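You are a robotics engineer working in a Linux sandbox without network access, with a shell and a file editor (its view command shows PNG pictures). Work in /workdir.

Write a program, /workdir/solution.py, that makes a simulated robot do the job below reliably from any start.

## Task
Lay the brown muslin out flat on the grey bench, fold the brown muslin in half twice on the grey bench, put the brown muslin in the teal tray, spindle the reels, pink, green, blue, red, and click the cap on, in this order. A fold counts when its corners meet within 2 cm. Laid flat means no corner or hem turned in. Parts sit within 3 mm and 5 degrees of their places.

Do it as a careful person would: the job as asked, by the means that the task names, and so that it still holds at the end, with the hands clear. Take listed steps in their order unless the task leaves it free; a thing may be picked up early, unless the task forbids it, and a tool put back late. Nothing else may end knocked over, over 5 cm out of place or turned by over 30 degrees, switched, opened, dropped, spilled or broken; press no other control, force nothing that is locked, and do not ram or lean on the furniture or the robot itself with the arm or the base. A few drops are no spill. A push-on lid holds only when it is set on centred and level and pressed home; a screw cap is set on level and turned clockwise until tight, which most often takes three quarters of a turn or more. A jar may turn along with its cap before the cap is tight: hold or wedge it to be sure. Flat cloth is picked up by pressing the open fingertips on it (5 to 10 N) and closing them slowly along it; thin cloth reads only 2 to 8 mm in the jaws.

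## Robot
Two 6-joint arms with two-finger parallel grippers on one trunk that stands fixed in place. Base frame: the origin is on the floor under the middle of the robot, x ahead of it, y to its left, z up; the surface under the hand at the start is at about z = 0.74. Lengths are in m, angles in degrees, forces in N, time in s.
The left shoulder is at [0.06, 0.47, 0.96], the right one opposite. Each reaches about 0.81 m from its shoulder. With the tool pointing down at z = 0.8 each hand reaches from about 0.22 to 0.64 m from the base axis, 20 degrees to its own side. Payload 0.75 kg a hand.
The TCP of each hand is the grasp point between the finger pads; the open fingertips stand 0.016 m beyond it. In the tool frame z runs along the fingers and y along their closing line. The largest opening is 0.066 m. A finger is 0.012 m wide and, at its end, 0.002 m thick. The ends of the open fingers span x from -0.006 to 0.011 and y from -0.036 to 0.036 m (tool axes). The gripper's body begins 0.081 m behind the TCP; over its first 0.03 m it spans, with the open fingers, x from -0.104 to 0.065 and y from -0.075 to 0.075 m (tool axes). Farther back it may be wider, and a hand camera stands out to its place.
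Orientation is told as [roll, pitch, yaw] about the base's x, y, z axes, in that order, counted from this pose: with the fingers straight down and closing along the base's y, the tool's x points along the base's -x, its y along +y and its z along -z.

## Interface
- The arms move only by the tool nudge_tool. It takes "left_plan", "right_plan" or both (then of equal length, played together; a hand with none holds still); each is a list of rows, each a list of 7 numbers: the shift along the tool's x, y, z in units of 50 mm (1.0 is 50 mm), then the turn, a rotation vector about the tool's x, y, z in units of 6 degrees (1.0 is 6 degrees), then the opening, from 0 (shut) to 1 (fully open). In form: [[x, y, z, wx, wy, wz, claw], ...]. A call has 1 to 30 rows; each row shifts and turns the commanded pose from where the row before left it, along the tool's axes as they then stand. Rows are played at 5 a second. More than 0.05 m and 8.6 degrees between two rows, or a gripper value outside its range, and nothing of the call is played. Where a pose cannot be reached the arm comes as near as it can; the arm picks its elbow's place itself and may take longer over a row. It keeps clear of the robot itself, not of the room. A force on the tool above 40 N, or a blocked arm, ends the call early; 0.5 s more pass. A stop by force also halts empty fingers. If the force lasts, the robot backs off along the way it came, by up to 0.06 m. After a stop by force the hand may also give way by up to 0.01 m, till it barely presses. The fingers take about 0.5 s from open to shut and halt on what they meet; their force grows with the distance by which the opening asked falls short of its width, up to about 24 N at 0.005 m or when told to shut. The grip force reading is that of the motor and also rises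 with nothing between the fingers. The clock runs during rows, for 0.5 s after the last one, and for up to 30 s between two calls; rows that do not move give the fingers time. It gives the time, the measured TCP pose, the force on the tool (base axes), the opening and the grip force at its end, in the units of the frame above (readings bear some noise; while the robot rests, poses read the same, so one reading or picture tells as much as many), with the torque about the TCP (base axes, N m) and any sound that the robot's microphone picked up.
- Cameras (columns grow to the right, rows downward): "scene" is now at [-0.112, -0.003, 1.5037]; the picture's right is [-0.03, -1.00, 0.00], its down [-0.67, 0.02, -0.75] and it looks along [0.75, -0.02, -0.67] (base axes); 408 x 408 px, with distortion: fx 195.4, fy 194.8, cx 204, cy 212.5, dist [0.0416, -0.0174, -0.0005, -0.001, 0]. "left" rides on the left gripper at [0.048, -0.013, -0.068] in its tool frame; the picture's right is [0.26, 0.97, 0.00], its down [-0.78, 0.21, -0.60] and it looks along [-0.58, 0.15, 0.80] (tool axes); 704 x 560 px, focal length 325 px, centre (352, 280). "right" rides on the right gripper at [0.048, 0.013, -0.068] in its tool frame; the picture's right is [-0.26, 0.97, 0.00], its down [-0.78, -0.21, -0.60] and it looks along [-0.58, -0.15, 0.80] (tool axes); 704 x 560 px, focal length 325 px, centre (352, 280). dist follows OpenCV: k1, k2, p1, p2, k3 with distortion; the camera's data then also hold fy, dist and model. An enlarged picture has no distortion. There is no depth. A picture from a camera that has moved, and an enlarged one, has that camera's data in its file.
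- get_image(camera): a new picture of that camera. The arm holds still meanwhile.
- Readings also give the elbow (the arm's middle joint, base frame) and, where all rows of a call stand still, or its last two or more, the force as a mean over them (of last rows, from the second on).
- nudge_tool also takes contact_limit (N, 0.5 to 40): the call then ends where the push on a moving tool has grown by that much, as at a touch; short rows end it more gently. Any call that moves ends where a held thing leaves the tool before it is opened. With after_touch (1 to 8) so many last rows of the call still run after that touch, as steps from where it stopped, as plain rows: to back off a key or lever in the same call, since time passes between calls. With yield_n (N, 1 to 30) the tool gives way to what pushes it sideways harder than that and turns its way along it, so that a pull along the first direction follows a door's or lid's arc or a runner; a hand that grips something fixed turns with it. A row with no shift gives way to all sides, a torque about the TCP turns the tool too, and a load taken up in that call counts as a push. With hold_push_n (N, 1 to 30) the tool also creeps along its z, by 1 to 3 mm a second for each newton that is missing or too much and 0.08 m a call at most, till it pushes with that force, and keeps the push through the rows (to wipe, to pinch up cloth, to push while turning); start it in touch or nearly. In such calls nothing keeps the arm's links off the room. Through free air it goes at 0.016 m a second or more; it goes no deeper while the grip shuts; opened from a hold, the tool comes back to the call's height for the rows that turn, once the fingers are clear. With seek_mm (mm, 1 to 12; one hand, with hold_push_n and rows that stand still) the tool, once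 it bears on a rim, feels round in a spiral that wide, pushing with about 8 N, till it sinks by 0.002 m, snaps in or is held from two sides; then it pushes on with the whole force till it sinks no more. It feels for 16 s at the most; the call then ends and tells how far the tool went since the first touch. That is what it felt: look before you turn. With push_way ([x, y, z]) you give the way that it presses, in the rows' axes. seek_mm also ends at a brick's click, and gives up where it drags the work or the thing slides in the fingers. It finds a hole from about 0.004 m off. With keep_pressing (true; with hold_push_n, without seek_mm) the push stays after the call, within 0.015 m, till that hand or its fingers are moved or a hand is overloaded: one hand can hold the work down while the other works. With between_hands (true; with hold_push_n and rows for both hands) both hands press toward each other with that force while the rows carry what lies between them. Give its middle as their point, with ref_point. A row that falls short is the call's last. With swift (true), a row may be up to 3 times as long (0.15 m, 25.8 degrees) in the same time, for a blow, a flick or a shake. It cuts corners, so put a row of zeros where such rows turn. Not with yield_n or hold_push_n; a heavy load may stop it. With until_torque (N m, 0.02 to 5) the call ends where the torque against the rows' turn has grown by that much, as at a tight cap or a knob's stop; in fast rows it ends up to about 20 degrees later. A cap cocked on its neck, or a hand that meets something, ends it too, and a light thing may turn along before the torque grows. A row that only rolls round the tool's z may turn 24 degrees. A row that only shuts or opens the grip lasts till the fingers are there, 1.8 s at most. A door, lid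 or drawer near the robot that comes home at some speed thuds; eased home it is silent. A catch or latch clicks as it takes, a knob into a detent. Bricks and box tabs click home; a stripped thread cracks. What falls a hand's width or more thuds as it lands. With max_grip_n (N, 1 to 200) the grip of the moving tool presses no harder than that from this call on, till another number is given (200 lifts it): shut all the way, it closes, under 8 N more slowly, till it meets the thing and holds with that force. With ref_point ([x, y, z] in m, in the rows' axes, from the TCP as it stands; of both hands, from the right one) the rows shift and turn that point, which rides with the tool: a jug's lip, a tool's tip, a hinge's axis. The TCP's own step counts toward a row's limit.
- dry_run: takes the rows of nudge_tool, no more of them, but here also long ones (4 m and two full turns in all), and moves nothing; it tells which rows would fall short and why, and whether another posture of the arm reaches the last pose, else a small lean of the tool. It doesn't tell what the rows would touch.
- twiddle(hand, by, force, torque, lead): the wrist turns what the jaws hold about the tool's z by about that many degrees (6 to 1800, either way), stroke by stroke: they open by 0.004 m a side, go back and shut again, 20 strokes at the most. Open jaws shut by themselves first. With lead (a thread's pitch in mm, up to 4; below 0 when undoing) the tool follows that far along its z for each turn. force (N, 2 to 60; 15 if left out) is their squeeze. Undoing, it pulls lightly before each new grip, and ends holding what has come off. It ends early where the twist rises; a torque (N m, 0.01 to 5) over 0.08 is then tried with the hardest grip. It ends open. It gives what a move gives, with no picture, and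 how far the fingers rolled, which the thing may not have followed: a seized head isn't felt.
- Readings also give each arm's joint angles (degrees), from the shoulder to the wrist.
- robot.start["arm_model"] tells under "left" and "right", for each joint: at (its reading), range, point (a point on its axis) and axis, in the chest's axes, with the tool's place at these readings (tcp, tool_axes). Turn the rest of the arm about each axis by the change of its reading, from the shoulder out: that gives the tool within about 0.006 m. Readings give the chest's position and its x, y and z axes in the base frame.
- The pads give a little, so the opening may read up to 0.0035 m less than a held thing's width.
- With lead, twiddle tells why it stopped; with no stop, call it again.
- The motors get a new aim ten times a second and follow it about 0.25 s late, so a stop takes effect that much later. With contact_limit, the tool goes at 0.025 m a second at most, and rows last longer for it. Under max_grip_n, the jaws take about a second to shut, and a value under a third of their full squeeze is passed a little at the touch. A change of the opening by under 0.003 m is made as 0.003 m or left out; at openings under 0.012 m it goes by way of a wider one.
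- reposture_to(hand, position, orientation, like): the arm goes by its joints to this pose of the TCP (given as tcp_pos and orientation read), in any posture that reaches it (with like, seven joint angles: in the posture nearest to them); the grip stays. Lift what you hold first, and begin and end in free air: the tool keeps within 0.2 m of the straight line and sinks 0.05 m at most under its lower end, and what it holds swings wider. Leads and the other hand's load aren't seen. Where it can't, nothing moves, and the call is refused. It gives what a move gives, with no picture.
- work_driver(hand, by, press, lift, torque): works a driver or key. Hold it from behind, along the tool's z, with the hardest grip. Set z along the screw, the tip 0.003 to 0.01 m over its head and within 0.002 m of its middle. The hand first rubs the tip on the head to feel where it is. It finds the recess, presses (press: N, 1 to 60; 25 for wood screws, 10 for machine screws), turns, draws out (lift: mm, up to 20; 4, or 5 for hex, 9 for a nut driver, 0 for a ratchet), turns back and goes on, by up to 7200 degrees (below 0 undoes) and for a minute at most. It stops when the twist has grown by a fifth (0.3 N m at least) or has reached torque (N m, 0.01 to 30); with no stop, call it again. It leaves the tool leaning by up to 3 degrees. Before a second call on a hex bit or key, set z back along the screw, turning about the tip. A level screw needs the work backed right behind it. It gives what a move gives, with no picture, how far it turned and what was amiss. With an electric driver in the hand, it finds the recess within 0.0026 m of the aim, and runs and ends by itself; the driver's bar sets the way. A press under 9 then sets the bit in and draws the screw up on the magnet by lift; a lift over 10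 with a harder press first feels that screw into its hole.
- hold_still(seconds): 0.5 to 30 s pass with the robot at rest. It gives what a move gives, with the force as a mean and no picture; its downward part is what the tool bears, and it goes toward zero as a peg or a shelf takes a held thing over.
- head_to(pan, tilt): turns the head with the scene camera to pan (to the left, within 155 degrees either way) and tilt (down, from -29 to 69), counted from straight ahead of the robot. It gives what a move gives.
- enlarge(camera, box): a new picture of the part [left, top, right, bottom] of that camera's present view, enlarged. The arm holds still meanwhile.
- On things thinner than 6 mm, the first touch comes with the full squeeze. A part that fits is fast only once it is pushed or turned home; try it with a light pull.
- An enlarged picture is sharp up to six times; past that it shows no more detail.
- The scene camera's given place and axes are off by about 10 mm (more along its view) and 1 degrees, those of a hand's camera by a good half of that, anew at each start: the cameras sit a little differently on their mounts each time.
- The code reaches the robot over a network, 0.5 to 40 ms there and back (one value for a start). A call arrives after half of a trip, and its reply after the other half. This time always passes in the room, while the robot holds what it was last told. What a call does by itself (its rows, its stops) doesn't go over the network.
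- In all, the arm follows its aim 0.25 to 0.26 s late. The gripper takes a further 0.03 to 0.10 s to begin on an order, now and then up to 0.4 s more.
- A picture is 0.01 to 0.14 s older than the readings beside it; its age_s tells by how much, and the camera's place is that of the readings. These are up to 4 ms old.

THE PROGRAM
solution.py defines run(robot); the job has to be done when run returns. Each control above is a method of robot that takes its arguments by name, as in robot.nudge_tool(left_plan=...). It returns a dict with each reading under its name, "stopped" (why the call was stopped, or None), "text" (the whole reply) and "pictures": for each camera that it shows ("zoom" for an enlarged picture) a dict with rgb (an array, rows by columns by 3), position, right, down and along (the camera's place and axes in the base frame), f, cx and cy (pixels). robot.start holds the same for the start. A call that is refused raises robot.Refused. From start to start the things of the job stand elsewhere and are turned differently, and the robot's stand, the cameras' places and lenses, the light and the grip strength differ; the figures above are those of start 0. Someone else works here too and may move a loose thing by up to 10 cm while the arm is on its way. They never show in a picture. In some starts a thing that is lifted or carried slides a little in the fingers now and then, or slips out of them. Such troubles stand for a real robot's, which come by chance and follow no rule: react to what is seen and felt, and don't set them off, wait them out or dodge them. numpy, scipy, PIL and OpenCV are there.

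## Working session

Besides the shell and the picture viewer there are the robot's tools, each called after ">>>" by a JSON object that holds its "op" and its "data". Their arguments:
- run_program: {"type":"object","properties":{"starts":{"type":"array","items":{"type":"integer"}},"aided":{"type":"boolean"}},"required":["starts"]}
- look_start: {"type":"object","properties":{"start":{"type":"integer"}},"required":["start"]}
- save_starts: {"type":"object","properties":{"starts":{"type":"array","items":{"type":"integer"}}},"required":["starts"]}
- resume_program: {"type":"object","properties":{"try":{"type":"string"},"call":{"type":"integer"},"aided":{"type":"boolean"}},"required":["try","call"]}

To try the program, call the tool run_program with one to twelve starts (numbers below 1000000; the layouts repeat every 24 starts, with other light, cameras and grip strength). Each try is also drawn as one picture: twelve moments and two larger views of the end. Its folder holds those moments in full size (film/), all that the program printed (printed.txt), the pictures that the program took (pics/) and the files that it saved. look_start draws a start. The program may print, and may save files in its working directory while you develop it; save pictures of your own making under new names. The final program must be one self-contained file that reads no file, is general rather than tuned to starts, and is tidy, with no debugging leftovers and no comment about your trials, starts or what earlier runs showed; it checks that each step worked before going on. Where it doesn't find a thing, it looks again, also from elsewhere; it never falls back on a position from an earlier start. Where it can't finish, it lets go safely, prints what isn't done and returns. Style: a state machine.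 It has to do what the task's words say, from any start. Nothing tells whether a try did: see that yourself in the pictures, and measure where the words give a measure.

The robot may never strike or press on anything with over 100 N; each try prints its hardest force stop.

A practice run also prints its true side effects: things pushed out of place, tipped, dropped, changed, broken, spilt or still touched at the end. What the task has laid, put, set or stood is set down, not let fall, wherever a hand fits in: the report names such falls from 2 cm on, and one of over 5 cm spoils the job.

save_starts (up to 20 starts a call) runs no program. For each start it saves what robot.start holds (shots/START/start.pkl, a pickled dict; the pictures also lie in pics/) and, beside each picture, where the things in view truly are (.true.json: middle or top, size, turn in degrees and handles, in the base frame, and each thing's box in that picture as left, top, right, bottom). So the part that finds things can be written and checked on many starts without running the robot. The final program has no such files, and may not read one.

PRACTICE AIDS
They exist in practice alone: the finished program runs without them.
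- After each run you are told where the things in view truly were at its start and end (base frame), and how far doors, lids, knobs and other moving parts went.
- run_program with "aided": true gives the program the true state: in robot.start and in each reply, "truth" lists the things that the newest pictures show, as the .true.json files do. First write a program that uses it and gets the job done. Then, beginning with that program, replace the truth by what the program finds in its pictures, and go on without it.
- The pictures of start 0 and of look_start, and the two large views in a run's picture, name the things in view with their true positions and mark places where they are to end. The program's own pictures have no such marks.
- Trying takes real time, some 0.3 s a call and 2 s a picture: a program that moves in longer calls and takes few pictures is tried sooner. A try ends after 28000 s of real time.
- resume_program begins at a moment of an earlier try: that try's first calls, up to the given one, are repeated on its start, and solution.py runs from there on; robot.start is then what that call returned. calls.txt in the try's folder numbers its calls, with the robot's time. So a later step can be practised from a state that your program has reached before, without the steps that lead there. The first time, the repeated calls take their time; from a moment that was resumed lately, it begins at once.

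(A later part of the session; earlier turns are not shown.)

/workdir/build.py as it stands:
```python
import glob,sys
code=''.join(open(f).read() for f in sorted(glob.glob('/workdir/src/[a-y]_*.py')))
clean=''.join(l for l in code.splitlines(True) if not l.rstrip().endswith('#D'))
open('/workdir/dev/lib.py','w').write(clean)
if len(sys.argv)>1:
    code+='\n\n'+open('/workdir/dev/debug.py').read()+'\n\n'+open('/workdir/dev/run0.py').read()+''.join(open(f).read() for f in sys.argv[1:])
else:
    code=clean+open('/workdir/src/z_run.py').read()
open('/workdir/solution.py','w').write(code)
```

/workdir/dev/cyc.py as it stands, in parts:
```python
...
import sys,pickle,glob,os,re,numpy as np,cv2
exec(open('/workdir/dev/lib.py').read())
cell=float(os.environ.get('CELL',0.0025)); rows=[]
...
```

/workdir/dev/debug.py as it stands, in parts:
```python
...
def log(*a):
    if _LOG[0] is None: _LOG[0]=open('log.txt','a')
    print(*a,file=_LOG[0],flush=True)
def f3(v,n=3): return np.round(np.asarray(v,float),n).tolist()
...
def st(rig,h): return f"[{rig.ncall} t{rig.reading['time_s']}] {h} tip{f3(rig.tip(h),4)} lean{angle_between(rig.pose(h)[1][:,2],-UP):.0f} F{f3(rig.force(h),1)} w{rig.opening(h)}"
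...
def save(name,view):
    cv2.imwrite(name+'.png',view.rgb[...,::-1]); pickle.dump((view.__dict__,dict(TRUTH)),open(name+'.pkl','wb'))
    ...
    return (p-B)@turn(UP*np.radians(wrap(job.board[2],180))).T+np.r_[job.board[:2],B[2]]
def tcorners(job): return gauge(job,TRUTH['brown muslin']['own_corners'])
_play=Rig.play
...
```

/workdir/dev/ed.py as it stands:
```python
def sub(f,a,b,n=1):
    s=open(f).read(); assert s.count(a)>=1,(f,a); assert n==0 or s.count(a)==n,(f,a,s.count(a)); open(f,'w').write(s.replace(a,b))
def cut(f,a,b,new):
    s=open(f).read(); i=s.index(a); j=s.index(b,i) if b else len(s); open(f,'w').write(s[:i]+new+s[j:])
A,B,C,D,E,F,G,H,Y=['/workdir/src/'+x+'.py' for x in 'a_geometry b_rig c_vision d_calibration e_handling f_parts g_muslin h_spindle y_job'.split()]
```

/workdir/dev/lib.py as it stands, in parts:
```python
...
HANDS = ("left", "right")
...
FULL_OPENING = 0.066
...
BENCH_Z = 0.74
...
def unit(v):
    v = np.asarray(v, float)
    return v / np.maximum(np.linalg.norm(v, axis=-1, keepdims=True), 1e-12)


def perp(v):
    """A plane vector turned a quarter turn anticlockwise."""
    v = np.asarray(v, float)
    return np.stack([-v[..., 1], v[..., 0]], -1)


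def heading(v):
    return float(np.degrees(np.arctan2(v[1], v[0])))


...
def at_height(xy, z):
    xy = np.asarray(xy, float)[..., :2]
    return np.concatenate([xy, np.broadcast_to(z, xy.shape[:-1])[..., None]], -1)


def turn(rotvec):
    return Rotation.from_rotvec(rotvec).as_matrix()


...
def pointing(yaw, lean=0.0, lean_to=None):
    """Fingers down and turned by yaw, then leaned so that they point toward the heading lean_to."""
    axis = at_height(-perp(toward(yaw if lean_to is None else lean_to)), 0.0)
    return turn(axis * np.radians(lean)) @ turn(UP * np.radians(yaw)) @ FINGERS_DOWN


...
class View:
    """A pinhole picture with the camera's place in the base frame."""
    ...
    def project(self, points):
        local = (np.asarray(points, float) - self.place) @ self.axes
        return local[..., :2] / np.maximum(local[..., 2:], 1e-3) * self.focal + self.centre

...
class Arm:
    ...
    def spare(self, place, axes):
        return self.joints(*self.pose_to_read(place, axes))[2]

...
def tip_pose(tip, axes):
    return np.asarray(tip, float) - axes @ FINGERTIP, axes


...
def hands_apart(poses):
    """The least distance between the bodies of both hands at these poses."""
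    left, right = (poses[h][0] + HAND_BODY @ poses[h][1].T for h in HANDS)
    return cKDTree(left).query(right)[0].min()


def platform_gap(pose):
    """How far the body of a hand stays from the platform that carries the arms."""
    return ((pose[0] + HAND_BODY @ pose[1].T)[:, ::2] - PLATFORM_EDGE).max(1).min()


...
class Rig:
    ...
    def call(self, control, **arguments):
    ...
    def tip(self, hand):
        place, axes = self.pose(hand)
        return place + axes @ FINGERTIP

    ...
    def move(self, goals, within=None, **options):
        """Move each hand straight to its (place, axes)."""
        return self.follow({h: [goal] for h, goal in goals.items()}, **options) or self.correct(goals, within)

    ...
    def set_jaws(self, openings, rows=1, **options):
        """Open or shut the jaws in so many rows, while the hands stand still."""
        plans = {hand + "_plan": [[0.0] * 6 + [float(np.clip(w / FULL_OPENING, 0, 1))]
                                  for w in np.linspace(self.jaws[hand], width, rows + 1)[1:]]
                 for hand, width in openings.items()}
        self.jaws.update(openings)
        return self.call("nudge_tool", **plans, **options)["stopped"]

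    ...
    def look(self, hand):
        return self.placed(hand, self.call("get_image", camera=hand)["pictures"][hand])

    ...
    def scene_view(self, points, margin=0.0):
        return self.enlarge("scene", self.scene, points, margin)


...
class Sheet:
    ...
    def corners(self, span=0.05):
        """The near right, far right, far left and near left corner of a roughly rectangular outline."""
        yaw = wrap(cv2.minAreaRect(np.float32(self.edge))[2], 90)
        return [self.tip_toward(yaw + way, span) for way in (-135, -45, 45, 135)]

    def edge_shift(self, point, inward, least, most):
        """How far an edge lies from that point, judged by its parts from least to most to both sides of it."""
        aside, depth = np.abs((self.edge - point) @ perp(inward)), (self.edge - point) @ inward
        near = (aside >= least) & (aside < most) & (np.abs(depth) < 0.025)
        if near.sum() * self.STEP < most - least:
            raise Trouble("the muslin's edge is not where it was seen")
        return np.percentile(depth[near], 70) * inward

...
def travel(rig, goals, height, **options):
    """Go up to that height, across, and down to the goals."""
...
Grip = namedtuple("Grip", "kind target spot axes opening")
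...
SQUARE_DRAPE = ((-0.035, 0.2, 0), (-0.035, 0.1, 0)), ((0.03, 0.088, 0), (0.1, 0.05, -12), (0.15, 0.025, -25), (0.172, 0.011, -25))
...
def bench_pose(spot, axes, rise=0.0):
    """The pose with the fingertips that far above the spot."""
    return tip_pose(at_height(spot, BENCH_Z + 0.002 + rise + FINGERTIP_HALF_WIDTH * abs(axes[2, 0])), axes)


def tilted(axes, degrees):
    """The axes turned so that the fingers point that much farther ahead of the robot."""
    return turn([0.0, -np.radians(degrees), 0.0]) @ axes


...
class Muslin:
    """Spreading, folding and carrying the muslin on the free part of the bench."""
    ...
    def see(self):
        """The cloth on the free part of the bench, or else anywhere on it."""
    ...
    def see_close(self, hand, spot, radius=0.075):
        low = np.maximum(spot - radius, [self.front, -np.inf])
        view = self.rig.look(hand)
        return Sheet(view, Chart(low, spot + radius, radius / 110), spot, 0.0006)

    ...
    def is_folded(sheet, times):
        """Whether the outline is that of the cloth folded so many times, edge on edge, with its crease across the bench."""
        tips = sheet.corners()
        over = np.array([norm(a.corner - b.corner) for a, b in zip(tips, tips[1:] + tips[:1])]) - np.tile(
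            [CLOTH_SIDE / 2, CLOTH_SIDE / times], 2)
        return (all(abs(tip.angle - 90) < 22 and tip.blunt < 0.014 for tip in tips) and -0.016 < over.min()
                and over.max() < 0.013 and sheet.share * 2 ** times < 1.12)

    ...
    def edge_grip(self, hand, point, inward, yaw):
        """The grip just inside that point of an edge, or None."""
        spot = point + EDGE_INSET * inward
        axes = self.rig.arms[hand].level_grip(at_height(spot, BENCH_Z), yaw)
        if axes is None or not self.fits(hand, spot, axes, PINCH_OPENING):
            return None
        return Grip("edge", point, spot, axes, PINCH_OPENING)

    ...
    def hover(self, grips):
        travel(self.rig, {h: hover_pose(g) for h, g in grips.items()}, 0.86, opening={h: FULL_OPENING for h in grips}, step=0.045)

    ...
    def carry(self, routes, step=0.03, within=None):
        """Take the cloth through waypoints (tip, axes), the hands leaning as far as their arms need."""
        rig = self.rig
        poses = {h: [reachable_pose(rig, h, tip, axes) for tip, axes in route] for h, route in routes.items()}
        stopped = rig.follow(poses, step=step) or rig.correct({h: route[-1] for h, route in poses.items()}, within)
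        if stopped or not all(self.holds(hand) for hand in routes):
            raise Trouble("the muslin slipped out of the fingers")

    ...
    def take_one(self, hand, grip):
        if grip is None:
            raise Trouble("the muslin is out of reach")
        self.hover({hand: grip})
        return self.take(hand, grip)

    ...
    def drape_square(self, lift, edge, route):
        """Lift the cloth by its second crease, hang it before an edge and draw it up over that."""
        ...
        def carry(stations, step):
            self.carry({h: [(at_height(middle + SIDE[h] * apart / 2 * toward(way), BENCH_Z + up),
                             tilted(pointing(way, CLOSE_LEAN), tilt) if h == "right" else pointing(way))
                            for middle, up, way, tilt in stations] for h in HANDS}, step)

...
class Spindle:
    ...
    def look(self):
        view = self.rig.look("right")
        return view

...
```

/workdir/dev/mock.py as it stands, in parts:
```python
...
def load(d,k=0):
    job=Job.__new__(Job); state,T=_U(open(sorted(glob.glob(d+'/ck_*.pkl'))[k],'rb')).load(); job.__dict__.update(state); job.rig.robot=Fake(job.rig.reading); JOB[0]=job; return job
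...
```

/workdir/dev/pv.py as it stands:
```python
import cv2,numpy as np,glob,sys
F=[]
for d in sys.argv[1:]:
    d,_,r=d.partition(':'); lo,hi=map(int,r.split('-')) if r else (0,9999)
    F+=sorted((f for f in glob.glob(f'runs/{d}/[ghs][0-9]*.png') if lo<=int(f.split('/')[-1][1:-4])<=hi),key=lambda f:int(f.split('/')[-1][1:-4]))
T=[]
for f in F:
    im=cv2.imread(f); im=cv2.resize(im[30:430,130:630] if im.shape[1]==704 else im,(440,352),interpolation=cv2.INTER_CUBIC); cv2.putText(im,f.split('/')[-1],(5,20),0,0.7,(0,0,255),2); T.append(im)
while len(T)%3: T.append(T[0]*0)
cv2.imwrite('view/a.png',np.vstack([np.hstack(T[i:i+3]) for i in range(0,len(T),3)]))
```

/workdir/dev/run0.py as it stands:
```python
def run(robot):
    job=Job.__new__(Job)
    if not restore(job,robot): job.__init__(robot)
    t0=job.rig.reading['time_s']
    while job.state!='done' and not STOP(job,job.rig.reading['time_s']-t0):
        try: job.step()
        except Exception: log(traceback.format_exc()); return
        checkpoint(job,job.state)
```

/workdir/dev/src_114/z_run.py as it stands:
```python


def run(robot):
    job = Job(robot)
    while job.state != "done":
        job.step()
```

>>> {"op": "resume_program", "data": {"try": "115_start12", "call": 312, "aided": true}}

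```text
start 12: the program ran to its end; ended at 600 s after 75 calls; force stops 0; side effects: ck tray was pushed out of place; picture: runs/133_start12/film.png
truly, at the start (base frame, m): brown muslin middle [0.494, 0.033, 0.765], its own corners [[0.455, 0.028, 0.743], [0.511, -0.055, 0.751], [0.499, 0.109, 0.772], [0.479, 0.162, 0.741]], 17% lying open; grey bench top [0.63, 0.085, 0.74], turned -90.0 degrees; tray top [0.469, 0.299, 0.745], turned -88.0 degrees; pink lace reel middle [0.295, -0.105, 0.756], turned 167.0 degrees; green lace reel middle [0.37, -0.334, 0.756], turned 179.0 degrees; blue lace reel middle [0.344, -0.193, 0.76], turned -66.0 degrees; red lace reel middle [0.32, -0.268, 0.76], turned -90.0 degrees; wooden end cap middle [0.37, -0.09, 0.749], turned -159.0 degrees; small project board middle [0.42, -0.22, 0.744], turned -90.0 degrees; reel spindle middle [0.51, -0.195, 0.805], turned -90.0 degrees; teal tray middle [0.469, 0.299, 0.755], turned -88.0 degrees
truly, at the end (base frame, m): brown muslin middle [0.319, 0.034, 0.744], its own corners [[0.214, -0.018, 0.732], [0.225, -0.031, 0.741], [0.265, -0.077, 0.741], [0.239, -0.052, 0.741]], 30% lying open; grey bench top [0.63, 0.085, 0.74], turned -90.0 degrees; tray top [0.367, 0.623, 0.745], turned -90.0 degrees; pink lace reel middle [0.295, -0.105, 0.756], turned 167.0 degrees; green lace reel middle [0.37, -0.334, 0.756], turned 179.0 degrees; blue lace reel middle [0.344, -0.193, 0.76], turned -66.0 degrees; red lace reel middle [0.32, -0.268, 0.76], turned -90.0 degrees; wooden end cap middle [0.37, -0.09, 0.749], turned -159.0 degrees; teal tray middle [0.367, 0.623, 0.755], turned -90.0 degrees; small project board middle [0.42, -0.22, 0.744], turned -90.0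 degrees; reel spindle middle [0.51, -0.195, 0.805], turned -90.0 degrees; yellow t-shirt middle [0.593, 0.6, 0.772], its own corners (two of the hem, then the upper outer ends) [[0.514, 0.595, 0.741], [0.586, 0.603, 0.741], [0.642, 0.501, 0.741], [0.538, 0.676, 0.741]], the middle of its top edge [0.677, 0.577, 0.745], 20% lying open
```

```bash
cd /workdir; cat runs/133_start12/log.txt | cut -c1-220; python dev/pv.py 133_start12:316-999
```

```text
restore /workdir/runs/115_start12/ck_0312_fold_twice.pkl 0.0011
s313 share 0.5 (0.237,-0.070 a94 c1.1 b3.1) (0.403,-0.070 a97 c1.4 b3.0) (0.421,0.278 a85 c1.0 b0.0) (0.242,0.281 a96 c0.7 b0.0)
     true [[0.238, -0.07, 0.745], [0.245, -0.07, 0.744], [0.241, 0.28, 0.747], [0.242, 0.282, 0.741]] open 0.49 top 0.755
   folded 1 [-10.0, -3.0, 3.0, -1.0] 1.0
{'pull': 0.04, 'up': 0.008, 'bite': 0.016, 'opening': 0.05, 'narrow': 0.018, 'mark': 0.04, 'reopen': 0.034}
[321 t513.3] left tip[0.2457, 0.1039, 0.7446] lean0 F[0.7, -2.1, 11.6] w0.0397
[322 t517.0] left tip[0.2457, 0.1056, 0.7447] lean0 F[1.3, -0.1, 8.0] w0.0019
>> marked [2.0, -11.0, 2.0] [8.0, 11.0, -7.0] | [4.0, -328.0, -4.0] [2.0, -317.0, -6.0] [0.23, -0.053, 0.742] [0.228, 0.264, 0.748]
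[324 t520.0] left tip[0.246, 0.1052, 0.7449] lean0 F[-1.6, -0.2, 2.4] w0.0336
>> reopened [2.0, -11.0, 2.0] [8.0, 12.0, -8.0] | [2.0, -335.0, -5.0] [-0.0, -324.0, -7.0] [0.231, -0.056, 0.742] [0.231, 0.268, 0.749]
  pressed edge [0.396, 0.104] yaw 0 [333 t528.0] left tip[0.3972, 0.1044, 0.7443] lean0 F[1.2, -2.1, 9.9] w0.0419
  shut [335 t536.9] left tip[0.396, 0.1054, 0.7616] lean1 F[0.7, -1.1, -3.2] w0.0018
>> pulled [2.0, -12.0, 4.0] [4.0, 13.0, -8.0] | [14.0, -321.0, -3.0] [12.0, -309.0, -7.0] [0.283, -0.057, 0.742] [0.271, 0.252, 0.749]
[338 t538.6] left tip[0.4362, 0.1016, 0.7553] lean1 F[-4.7, 4.4, 0.3] w0.0018
s339 share 0.48 (0.283,-0.069 a88 c0.9 b4.4) (0.455,-0.060 a89 c1.0 b2.3) (0.454,0.264 a86 c0.8 b2.1) (0.273,0.264 a92 c2.0 b4.4)
     true [[0.285, -0.069, 0.746], [0.283, -0.057, 0.742], [0.271, 0.252, 0.749], [0.275, 0.265, 0.741]] open 0.46 top 0.765
  ridge [0.294, 0.097] [-0.001, 0.0] [355 t562.0] right tip[0.2935, 0.0976, 0.7485] lean24 F[0.1, 0.9, 1.0] w0.0186
  shut [356 t563.5] right tip[0.2935, 0.0982, 0.7495] lean24 F[-0.1, 1.1, 0.6] w0.0019
  ridge [0.294, 0.097] [-0.001, 0.0] [373 t577.8] right tip[0.2936, 0.0996, 0.7471] lean24 F[2.2, 8.2, 13.2] w0.0186
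  shut [374 t579.5] right tip[0.2929, 0.099, 0.7481] lean24 F[-1.1, -0.1, 14.1] w0.0069
>> ridge [2.0, -13.0, 4.0] [15.0, 27.0, -4.0] | [29.0, -292.0, 1.0] [27.0, -279.0, -3.0] [0.282, -0.052, 0.742] [0.255, 0.227, 0.745]
>> lifted [-1.0, -13.0, -6.0] [27.0, -1.0, -24.0] | [59.0, -26.0, -42.0] [60.0, -13.0, -36.0] [0.331, 0.096, 0.749] [0.271, 0.109, 0.785]
  lifted w 0.0018 0.0022 [0.137, 0.003, 0.015]
>> laid [-11.0, 13.0, -9.0] [-26.0, 25.0, 0.0] | [-51.0, 59.0, -9.0] [-40.0, 46.0, 0.0] [0.223, -0.032, 0.741] [0.263, -0.078, 0.741]
s387 share 0.29 (0.151,0.135 a177 c5.2 b88.1) (0.416,-0.053 a105 c1.9 b4.6) (0.413,0.114 a93 c2.0 b8.0) (0.246,0.142 a99 c0.7 b0.0)
     true [[0.212, -0.019, 0.732], [0.223, -0.032, 0.741], [0.263, -0.078, 0.741], [0.237, -0.053, 0.741]] open 0.3 top 0.768
   folded 2 [149.0, -9.0, -7.0, -81.0] 1.16
== checkpoint 387 fetch_tray 599.7
```

View /workdir/view/a.png

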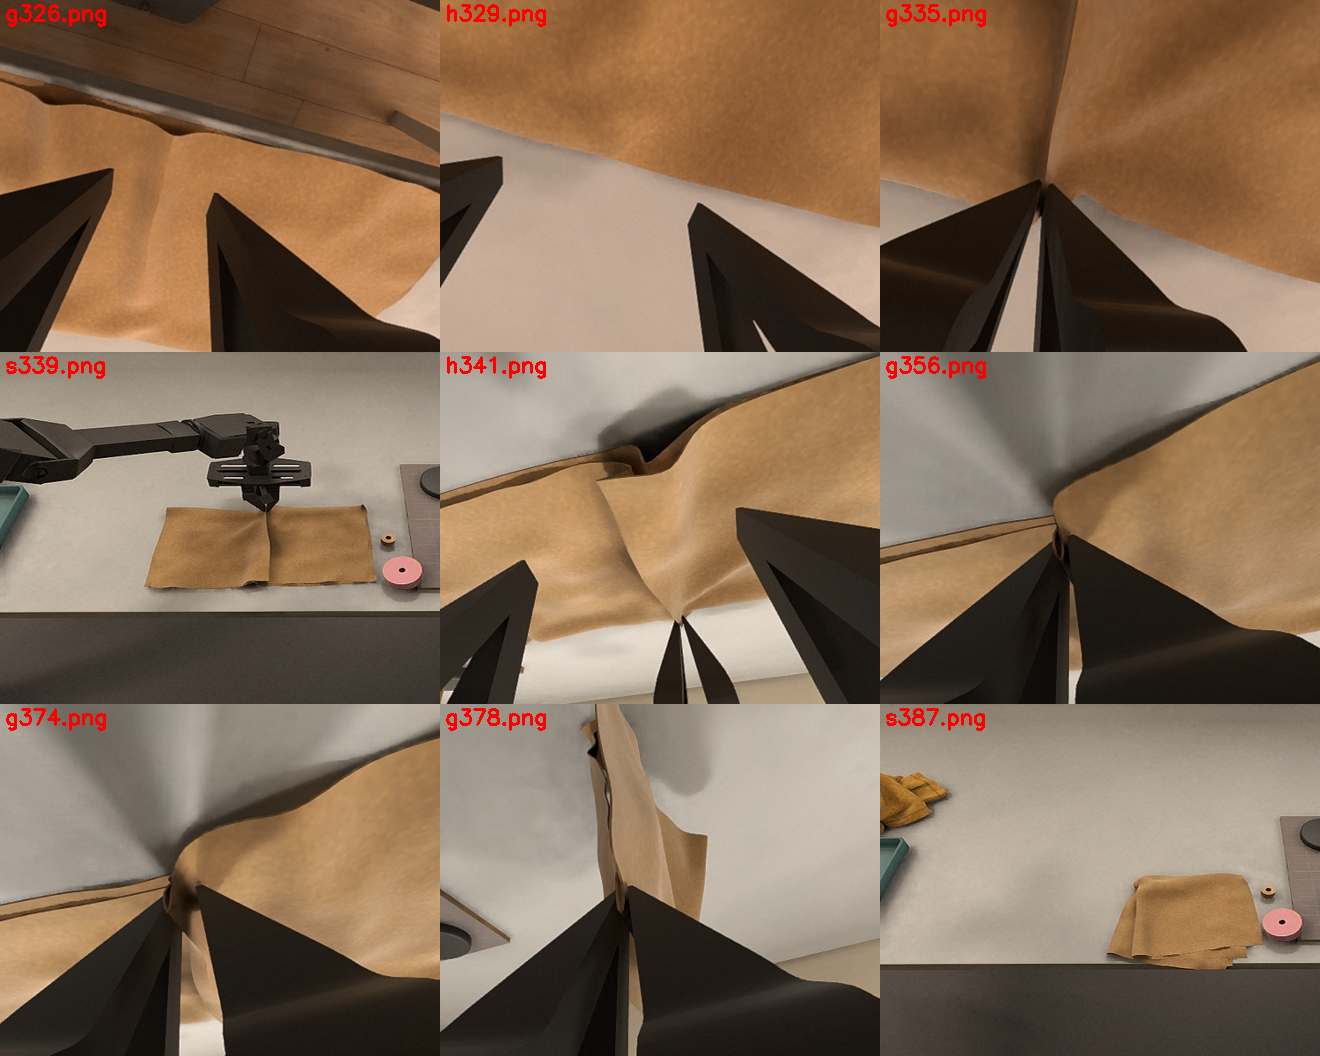

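```bash
cd /workdir; cat > dev/t46.py <<'EOF'
def STOP(job,t): return job.state!='fold_twice'
def fold2(self, sheet):
    rig=self.rig
    near_right, far_right, far_left, near_left = (tip.corner for tip in sheet.corners())
    crease, hems = (far_left + far_right) / 2, (near_left + near_right) / 2
    along = unit(crease - hems)
    left = self.take_one('left',self.edge_grip("left", crease, -along, heading(along)))
    p0=rig.tip('left')[:2]
    def go(dx,dy,up=0.008,yaw=0,roll=0,pitch=0):
        self.carry({"left": [(at_height(p0+dx*along+dy*perp(along), BENCH_Z + up), turn([np.radians(roll),0,0])@tilted(pointing(heading(along)+yaw),pitch))]}, 0.008, 0.0015)
        v=rig.scene_view(np.array([[0.27,-0.08,0.74],[0.46,0.29,0.74]]),0.01); c=tcorners(rig); save(f's{rig.ncall:03d}',v)
        log('>>',rig.ncall,(dx,dy,up,yaw,roll,pitch),f3(rig.tip('left')*1000,0),'mid',f3((c[1]+c[2])[:2]*500,0),'span',f3((c[2]-c[1])[:2]*1000,0),f3((c[0]-c[1])*1000,0),f3((c[3]-c[2])*1000,0))
    go(0,0,0.012); go(0.015,0); go(0.03,0); go(0.03,0,yaw=15); go(0.03,0,yaw=-15); go(0.03,0,roll=15); go(0.03,0,roll=-15); go(0.035,0.012); go(0.04,-0.012); go(0.045,0); go(0.045,0,pitch=-25); go(0.045,0,up=0.035)
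Muslin.fold_twice=fold2
EOF
python build.py dev/t46.py
```

```text
(no output)
```

>>> {"op": "resume_program", "data": {"try": "115_start12", "call": 312, "aided": true}}

```text
start 12: the program ran to its end; ended at 549 s after 48 calls; force stops 0; side effects: ck tray was pushed out of place; ck muslin is still touched; picture: runs/134_start12/film.png
truly, at the start (base frame, m): brown muslin middle [0.494, 0.033, 0.765], its own corners [[0.455, 0.028, 0.743], [0.511, -0.055, 0.751], [0.499, 0.109, 0.772], [0.479, 0.162, 0.741]], 17% lying open; grey bench top [0.63, 0.085, 0.74], turned -90.0 degrees; tray top [0.469, 0.299, 0.745], turned -88.0 degrees; pink lace reel middle [0.295, -0.105, 0.756], turned 167.0 degrees; green lace reel middle [0.37, -0.334, 0.756], turned 179.0 degrees; blue lace reel middle [0.344, -0.193, 0.76], turned -66.0 degrees; red lace reel middle [0.32, -0.268, 0.76], turned -90.0 degrees; wooden end cap middle [0.37, -0.09, 0.749], turned -159.0 degrees; small project board middle [0.42, -0.22, 0.744], turned -90.0 degrees; reel spindle middle [0.51, -0.195, 0.805], turned -90.0 degrees; teal tray middle [0.469, 0.299, 0.755], turned -88.0 degrees
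truly, at the end (base frame, m): brown muslin middle [0.371, 0.106, 0.746], its own corners [[0.288, -0.051, 0.746], [0.295, -0.05, 0.744], [0.291, 0.263, 0.747], [0.291, 0.266, 0.741]], 44% lying open; grey bench top [0.63, 0.085, 0.74], turned -90.0 degrees; tray top [0.367, 0.623, 0.745], turned -90.0 degrees; pink lace reel middle [0.295, -0.105, 0.756], turned 167.0 degrees; green lace reel middle [0.37, -0.334, 0.756], turned 179.0 degrees; blue lace reel middle [0.344, -0.193, 0.76], turned -66.0 degrees; red lace reel middle [0.32, -0.268, 0.76], turned -90.0 degrees; wooden end cap middle [0.37, -0.09, 0.749], turned -159.0 degrees; reel spindle middle [0.51, -0.195, 0.805], turned -90.0 degrees; small project board middle [0.42, -0.22, 0.744], turned -90.0 degrees
```

```bash
cd /workdir; cat runs/134_start12/log.txt | cut -c1-220; cat > dev/pl.py <<'EOF'
import sys,glob,pickle,cv2,numpy as np
exec(open('/workdir/dev/lib.py').read())
d='/workdir/runs/'+sys.argv[1]+'/'; lo=int(sys.argv[2]); T=[]
for f in sorted(glob.glob(d+'s???.pkl')):
    if int(f[-7:-4])<lo: continue
    D,tr=pickle.load(open(f,'rb')); v=View.__new__(View); v.__dict__=D
    uv=v.project(np.array([[0.23,0.105,0.74],[0.46,0.105,0.74]])); c=uv.mean(0); r=abs(uv[0,1]-uv[1,1])*0.62
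    im=v.rgb[int(c[1]-r):int(c[1]+r),int(c[0]-r):int(c[0]+r),::-1]; s=400/im.shape[0]; im=cv2.resize(im,(400,400),interpolation=cv2.INTER_CUBIC)
    C=np.array(tr['brown muslin']['own_corners']); m=(C[1]+C[2])/2; m[2]=0.74
    p=((v.project(np.array([m,m-[0.015,0,0]]))-(int(c[0]-r),int(c[1]-r)))*s).astype(int); cv2.line(im,tuple(p[0]),tuple(p[1]),(255,0,0),1)
    cv2.putText(im,f[-8:-4],(5,20),0,0.7,(0,0,255),2); T.append(im)
while len(T)%4: T.append(T[0]*0)
cv2.imwrite('/workdir/view/a.png',np.vstack([np.hstack(T[i:i+4]) for i in range(0,len(T),4)]))
EOF
python dev/pl.py 134_start12 320
```

```text
restore /workdir/runs/115_start12/ck_0312_fold_twice.pkl 0.0011
s313 share 0.5 (0.237,-0.070 a94 c1.1 b3.1) (0.403,-0.070 a97 c1.4 b3.0) (0.422,0.278 a85 c1.0 b0.0) (0.242,0.281 a96 c0.7 b0.0)
     true [[0.238, -0.07, 0.745], [0.245, -0.07, 0.744], [0.241, 0.28, 0.747], [0.242, 0.282, 0.741]] open 0.49 top 0.755
   folded 1 [-10.0, -3.0, 3.0, -1.0] 1.0
  pressed edge [0.397, 0.104] yaw 0 [322 t514.2] left tip[0.3974, 0.1051, 0.7447] lean0 F[0.7, -0.2, 8.1] w0.0418
  shut [324 t522.5] left tip[0.397, 0.1053, 0.7615] lean0 F[-0.5, -0.2, -2.9] w0.0022
>> 329 (0, 0, 0.012, 0, 0, 0) [398.0, 105.0, 752.0] mid [258.0, 104.0] span [-7.0, 340.0] [-7.0, -1.0, 2.0] [0.0, 2.0, -6.0]
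>> 332 (0.015, 0, 0.008, 0, 0, 0) [413.0, 106.0, 748.0] mid [260.0, 104.0] span [-7.0, 326.0] [-7.0, 0.0, 2.0] [0.0, 2.0, -6.0]
>> 334 (0.03, 0, 0.008, 0, 0, 0) [428.0, 106.0, 748.0] mid [269.0, 104.0] span [-7.0, 314.0] [-7.0, 0.0, 2.0] [0.0, 2.0, -6.0]
>> 338 (0.03, 0, 0.008, 15, 0, 0) [427.0, 106.0, 748.0] mid [271.0, 104.0] span [-6.0, 316.0] [-7.0, 0.0, 2.0] [0.0, 2.0, -6.0]
>> 342 (0.03, 0, 0.008, -15, 0, 0) [427.0, 105.0, 747.0] mid [274.0, 105.0] span [-5.0, 317.0] [-7.0, 0.0, 2.0] [0.0, 2.0, -6.0]
>> 344 (0.03, 0, 0.008, 0, 15, 0) [426.0, 106.0, 748.0] mid [274.0, 106.0] span [-6.0, 319.0] [-6.0, -1.0, 2.0] [0.0, 1.0, -6.0]
>> 347 (0.03, 0, 0.008, 0, -15, 0) [426.0, 105.0, 748.0] mid [274.0, 106.0] span [-6.0, 320.0] [-6.0, 0.0, 2.0] [0.0, 1.0, -6.0]
>> 350 (0.035, 0.012, 0.008, 0, 0, 0) [432.0, 118.0, 748.0] mid [278.0, 108.0] span [-20.0, 316.0] [-7.0, -1.0, 2.0] [0.0, 2.0, -6.0]
>> 352 (0.04, -0.012, 0.008, 0, 0, 0) [437.0, 93.0, 747.0] mid [285.0, 103.0] span [11.0, 321.0] [-7.0, 0.0, 2.0] [0.0, 2.0, -6.0]
>> 355 (0.045, 0, 0.008, 0, 0, 0) [443.0, 106.0, 748.0] mid [288.0, 105.0] span [1.0, 318.0] [-7.0, 0.0, 2.0] [0.0, 2.0, -6.0]
>> 358 (0.045, 0, 0.008, 0, 0, -25) [443.0, 105.0, 748.0] mid [288.0, 105.0] span [0.0, 315.0] [-7.0, -1.0, 2.0] [0.0, 3.0, -6.0]
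>> 360 (0.045, 0, 0.035, 0, 0, 0) [442.0, 106.0, 774.0] mid [291.0, 105.0] span [-4.0, 313.0] [-7.0, -1.0, 2.0] [0.0, 3.0, -6.0]
== checkpoint 360 fetch_tray 548.9
```

View /workdir/view/a.png

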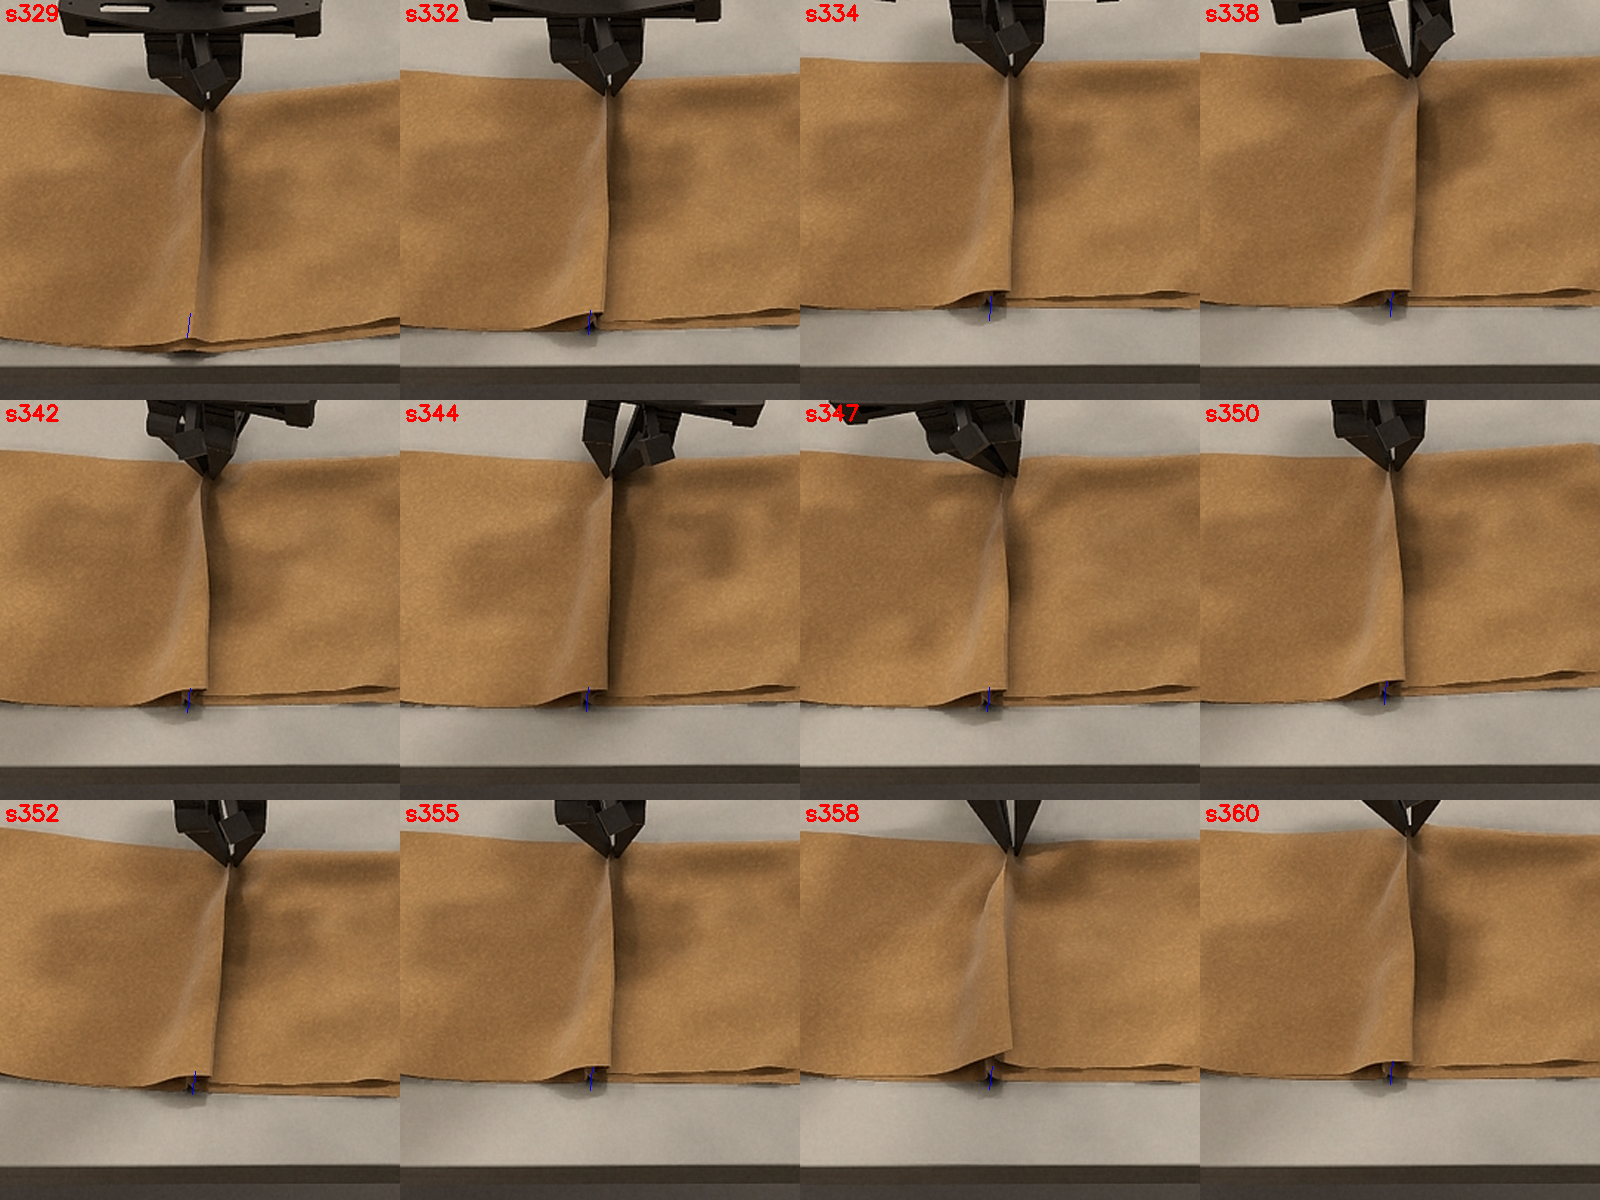

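```bash
cd /workdir; cat > dev/t44.py <<'EOF'
def STOP(job,t): return job.state!='fold_twice'
def _pop():
    L=open('/workdir/dev/queue.txt').read().splitlines(); open('/workdir/dev/queue.txt','w').write('\n'.join(L[1:])); return eval('dict('+L[0]+')')
def pk(rig,tag):
    rig.call('get_image',camera='scene'); c=tcorners(rig); log('>>',tag,f3((c[0]-c[1])*1000,0),f3((c[3]-c[2])*1000,0),'|',f3((c[0]-c[2])*1000,0),f3((c[1]-c[2])*1000,0),f3(c[1]),f3(c[2]),f3(rig.tip('right')))
def fold2(self, sheet):
    V=dict(pull1=0.008,pull=0.04,up=0.008,bite=0.018,opening=0.022,high=0.007,rise=0.003,lean=15,tilt=-12); V.update(_pop()); log(V); rig=self.rig
    near_right, far_right, far_left, near_left = (tip.corner for tip in sheet.corners())
    crease, hems = (far_left + far_right) / 2, (near_left + near_right) / 2
    along = unit(crease - hems)
    left = self.take_one('left',self.edge_grip("left", crease, -along, heading(along)))
    la=tilted(left.axes,V['tilt']); p=rig.tip('left')[:2]+V['pull1']*along
    self.carry({"left": [(at_height(p, BENCH_Z + 0.012), la)]}, 0.012); pk(rig,'pulled1')
    sh=self.see(); near_right,_,_,near_left=(tip.corner for tip in sh.corners())
    hems=(near_left + near_right) / 2; hems=hems+sh.edge_shift(hems,along,0.015,0.04)
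    right = Grip('edge',hems,hems+V['bite']*along,pointing(heading(along),V['lean']),V['opening'])
    travel(rig,{'right':bench_pose(right.spot,right.axes,0.05)},0.86,opening={'right':FULL_OPENING},step=0.045)
    shift=self.see_close("right", right.spot).edge_shift(hems, along, 0.015, 0.04); log(f3(shift)); spot=right.spot+shift
    rig.move({'right': bench_pose(spot, right.axes, 0.03)}, within=0.002, opening={'right': right.opening})
    rig.move({'right': bench_pose(spot, right.axes, V['high'])}, within=0.0015, step=0.008); save(f'g{rig.ncall:03d}', rig.look('right')); log(st(rig,'right'))
    d=V['pull']*along
    rig.move({'right': bench_pose(spot+d, right.axes, V['high']),'left':tip_pose(at_height(p+d, BENCH_Z + V['up']), la)}, within=0.002, step=0.008); save(f'g{rig.ncall:03d}', rig.look('right')); pk(rig,'pulled'); log(st(rig,'right'),st(rig,'left'))
    rig.move({'right': bench_pose(spot+d, right.axes, V['rise'])}, within=0.0015, step=0.008)
    rig.set_jaws({'right':0.0}); save(f'g{rig.ncall:03d}', rig.look('right')); log(st(rig,'right'))
    pk(rig,'ridge')
    self.drape_square(((0.0, 0.11), (0.0, 0.2)), np.array([self.front, 0.03]), SQUARE_DRAPE)
    self.is_folded(self.see(),2)
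Muslin.fold_twice=fold2
_peek=peek
def peek(rig,tag,*a):
    pk(rig,tag); 
EOF
printf 'pull=0.04\n' > dev/queue.txt; python build.py dev/t44.py; export OMP_NUM_THREADS=1; cat > /tmp/m5.py <<'EOF'
exec(open('/workdir/dev/mock.py').read())
job=load('/workdir/runs/115_start12'); rig=job.rig
for lean,tilt in ((24,0),(15,-12),(12,-15),(10,-20),(0,-25)):
    P={'right':bench_pose(np.array([0.262,0.104]),pointing(0,lean),0.005),'left':tip_pose(np.array([0.405,0.104,0.752]),tilted(pointing(0),tilt))}
    H=dict(P,right=bench_pose(np.array([0.262,0.104]),pointing(0,lean),0.05))
    print(lean,tilt,f3(hands_apart(P)),f3(hands_apart(H)),f3(platform_gap(P['right'])),[round(rig.arms[h].spare(*P[h])) for h in HANDS], round(rig.arms['left'].spare(*tip_pose(np.array([0.50,0.06,0.752]),tilted(pointing(0),tilt)))))
EOF
python /tmp/m5.py
```

```text
24 0 0.029 0.052 0.001 [9, 2] -6
15 -12 0.019 0.05 0.013 [9, 0] -11
12 -15 0.017 0.044 0.017 [9, -2] -11
10 -20 0.019 0.042 0.02 [9, -3] -12
0 -25 0.008 0.022 0.036 [7, -11] -12
```

```bash
cd /workdir; sed -i "s/'left':tip_pose(at_height(p+d, BENCH_Z + V\['up'\]), la)/'left':reachable_pose(rig,'left',at_height(p+d, BENCH_Z + V['up']), la)/" dev/t44.py; printf 'pull1=0.014,lean=22,tilt=0,pull=0.032\n' > dev/queue.txt; python build.py dev/t44.py
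```

```text
(no output)
```

>>> {"op": "resume_program", "data": {"try": "115_start12", "call": 312, "aided": true}}

```text
start 12: the program ran to its end; ended at 537 s after 21 calls; force stops 0; side effects: ck tray was pushed out of place; picture: runs/135_start12/film.png
truly, at the start (base frame, m): brown muslin middle [0.494, 0.033, 0.765], its own corners [[0.455, 0.028, 0.743], [0.511, -0.055, 0.751], [0.499, 0.109, 0.772], [0.479, 0.162, 0.741]], 17% lying open; grey bench top [0.63, 0.085, 0.74], turned -90.0 degrees; tray top [0.469, 0.299, 0.745], turned -88.0 degrees; pink lace reel middle [0.295, -0.105, 0.756], turned 167.0 degrees; green lace reel middle [0.37, -0.334, 0.756], turned 179.0 degrees; blue lace reel middle [0.344, -0.193, 0.76], turned -66.0 degrees; red lace reel middle [0.32, -0.268, 0.76], turned -90.0 degrees; wooden end cap middle [0.37, -0.09, 0.749], turned -159.0 degrees; small project board middle [0.42, -0.22, 0.744], turned -90.0 degrees; reel spindle middle [0.51, -0.195, 0.805], turned -90.0 degrees; teal tray middle [0.469, 0.299, 0.755], turned -88.0 degrees
truly, at the end (base frame, m): brown muslin middle [0.342, 0.101, 0.743], its own corners [[0.26, -0.065, 0.746], [0.269, -0.062, 0.744], [0.263, 0.264, 0.747], [0.263, 0.27, 0.741]], 46% lying open; grey bench top [0.63, 0.085, 0.74], turned -90.0 degrees; tray top [0.367, 0.623, 0.745], turned -90.0 degrees; pink lace reel middle [0.295, -0.105, 0.756], turned 167.0 degrees; green lace reel middle [0.37, -0.334, 0.756], turned 179.0 degrees; blue lace reel middle [0.344, -0.193, 0.76], turned -66.0 degrees; red lace reel middle [0.32, -0.268, 0.76], turned -90.0 degrees; wooden end cap middle [0.37, -0.09, 0.749], turned -159.0 degrees; teal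 tray middle [0.367, 0.623, 0.755], turned -90.0 degrees; small project board middle [0.42, -0.22, 0.744], turned -90.0 degrees; reel spindle middle [0.51, -0.195, 0.805], turned -90.0 degrees; yellow t-shirt middle [0.593, 0.6, 0.772], its own corners (two of the hem, then the upper outer ends) [[0.514, 0.595, 0.741], [0.586, 0.603, 0.741], [0.642, 0.501, 0.741], [0.538, 0.676, 0.741]], the middle of its top edge [0.677, 0.577, 0.745], 20% lying open
```

```bash
cd /workdir; cat runs/135_start12/log.txt | cut -c1-220; python dev/pv.py 135_start12:325-999
```

```text
restore /workdir/runs/115_start12/ck_0312_fold_twice.pkl 0.0011
s313 share 0.5 (0.237,-0.070 a94 c1.1 b3.1) (0.403,-0.070 a97 c1.4 b3.0) (0.421,0.278 a85 c1.0 b0.0) (0.242,0.281 a96 c0.7 b0.0)
     true [[0.238, -0.07, 0.745], [0.245, -0.07, 0.744], [0.241, 0.28, 0.747], [0.242, 0.282, 0.741]] open 0.49 top 0.755
   folded 1 [-10.0, -3.0, 3.0, -1.0] 1.0
{'pull1': 0.014, 'pull': 0.032, 'up': 0.008, 'bite': 0.018, 'opening': 0.022, 'high': 0.007, 'rise': 0.003, 'lean': 22, 'tilt': 0}
  pressed edge [0.397, 0.104] yaw 0 [321 t513.3] left tip[0.398, 0.103, 0.7445] lean1 F[2.0, -3.1, 10.4] w0.0419
  shut [323 t522.1] left tip[0.3966, 0.103, 0.7618] lean0 F[0.7, 0.3, -2.7] w0.0018
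>> pulled1 [-9.0, -3.0, 3.0] [0.0, 6.0, -6.0] | [-3.0, -330.0, 0.0] [6.0, -327.0, -3.0] [0.267, -0.063, 0.744] [0.261, 0.264, 0.747] [0.352, -0.423, 1.004]
s327 share 0.48 (0.257,-0.066 a90 c0.8 b3.9) (0.431,-0.057 a96 c0.9 b3.9) (0.440,0.255 a87 c0.8 b0.0) (0.263,0.268 a96 c0.7 b0.0)
     true [[0.258, -0.066, 0.747], [0.267, -0.063, 0.744], [0.261, 0.264, 0.747], [0.261, 0.269, 0.741]] open 0.45 top 0.765
   TRAVEL {'right': ([0.267, 0.101, 0.809], 0, 22, 'at', [0.269, 0.087, 0.87], -1, [75.9, 55.3, 0.0, 40.0, -20.6, 81.3, 83.8])} time_s: 526.7
left_tcp_pos: [0.4152, 0.0976, 0.7696]
left_or
TROUBLE fold_twice a hand did not get to its goal (fell short)
   HANDS 0.012
== checkpoint 333 spread 537.0
```

View /workdir/view/a.png

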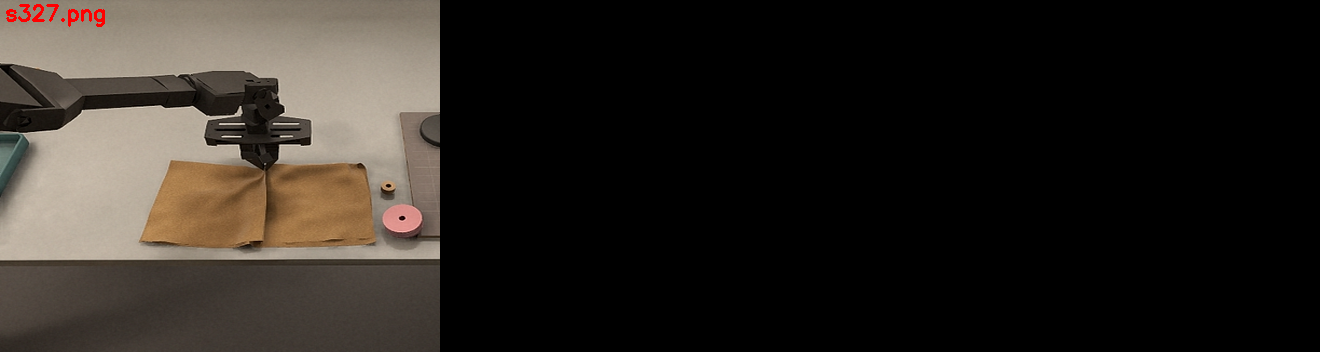

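```bash
cd /workdir; python - <<'EOF'
exec(open('/workdir/dev/ed.py').read())
sub('/workdir/dev/t44.py',"    travel(rig,{'right':bench_pose(right.spot,right.axes,0.05)},0.86,opening={'right':FULL_OPENING},step=0.045)\n","    self.hover({'right':right})\n")
EOF
printf 'pull1=0.016,lean=24,tilt=0,pull=0.03,bite=0.016\n' > dev/queue.txt; python build.py dev/t44.py
```

```text
(no output)
```

>>> {"op": "resume_program", "data": {"try": "115_start12", "call": 312, "aided": true}}

```text
start 12: the program ran to its end; ended at 555 s after 46 calls; force stops 0; side effects: ck tray was pushed out of place; picture: runs/136_start12/film.png
truly, at the start (base frame, m): brown muslin middle [0.494, 0.033, 0.765], its own corners [[0.455, 0.028, 0.743], [0.511, -0.055, 0.751], [0.499, 0.109, 0.772], [0.479, 0.162, 0.741]], 17% lying open; grey bench top [0.63, 0.085, 0.74], turned -90.0 degrees; tray top [0.469, 0.299, 0.745], turned -88.0 degrees; pink lace reel middle [0.295, -0.105, 0.756], turned 167.0 degrees; green lace reel middle [0.37, -0.334, 0.756], turned 179.0 degrees; blue lace reel middle [0.344, -0.193, 0.76], turned -66.0 degrees; red lace reel middle [0.32, -0.268, 0.76], turned -90.0 degrees; wooden end cap middle [0.37, -0.09, 0.749], turned -159.0 degrees; small project board middle [0.42, -0.22, 0.744], turned -90.0 degrees; reel spindle middle [0.51, -0.195, 0.805], turned -90.0 degrees; teal tray middle [0.469, 0.299, 0.755], turned -88.0 degrees
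truly, at the end (base frame, m): brown muslin middle [0.327, 0.033, 0.744], its own corners [[0.238, -0.044, 0.741], [0.256, -0.05, 0.741], [0.25, -0.055, 0.748], [0.234, -0.046, 0.741]], 26% lying open; grey bench top [0.63, 0.085, 0.74], turned -90.0 degrees; tray top [0.367, 0.623, 0.745], turned -90.0 degrees; pink lace reel middle [0.295, -0.105, 0.756], turned 167.0 degrees; green lace reel middle [0.37, -0.334, 0.756], turned 179.0 degrees; blue lace reel middle [0.344, -0.193, 0.76], turned -66.0 degrees; red lace reel middle [0.32, -0.268, 0.76], turned -90.0 degrees; wooden end cap middle [0.37, -0.09, 0.749], turned -159.0 degrees; teal tray middle [0.367, 0.623, 0.755], turned -90.0 degrees; small project board middle [0.42, -0.22, 0.744], turned -90.0 degrees; reel spindle middle [0.51, -0.195, 0.805], turned -90.0 degrees; yellow t-shirt middle [0.593, 0.6, 0.772], its own corners (two of the hem, then the upper outer ends) [[0.514, 0.595, 0.741], [0.586, 0.603, 0.741], [0.642, 0.501, 0.741], [0.538, 0.676, 0.741]], the middle of its top edge [0.677, 0.577, 0.745], 20% lying open
```

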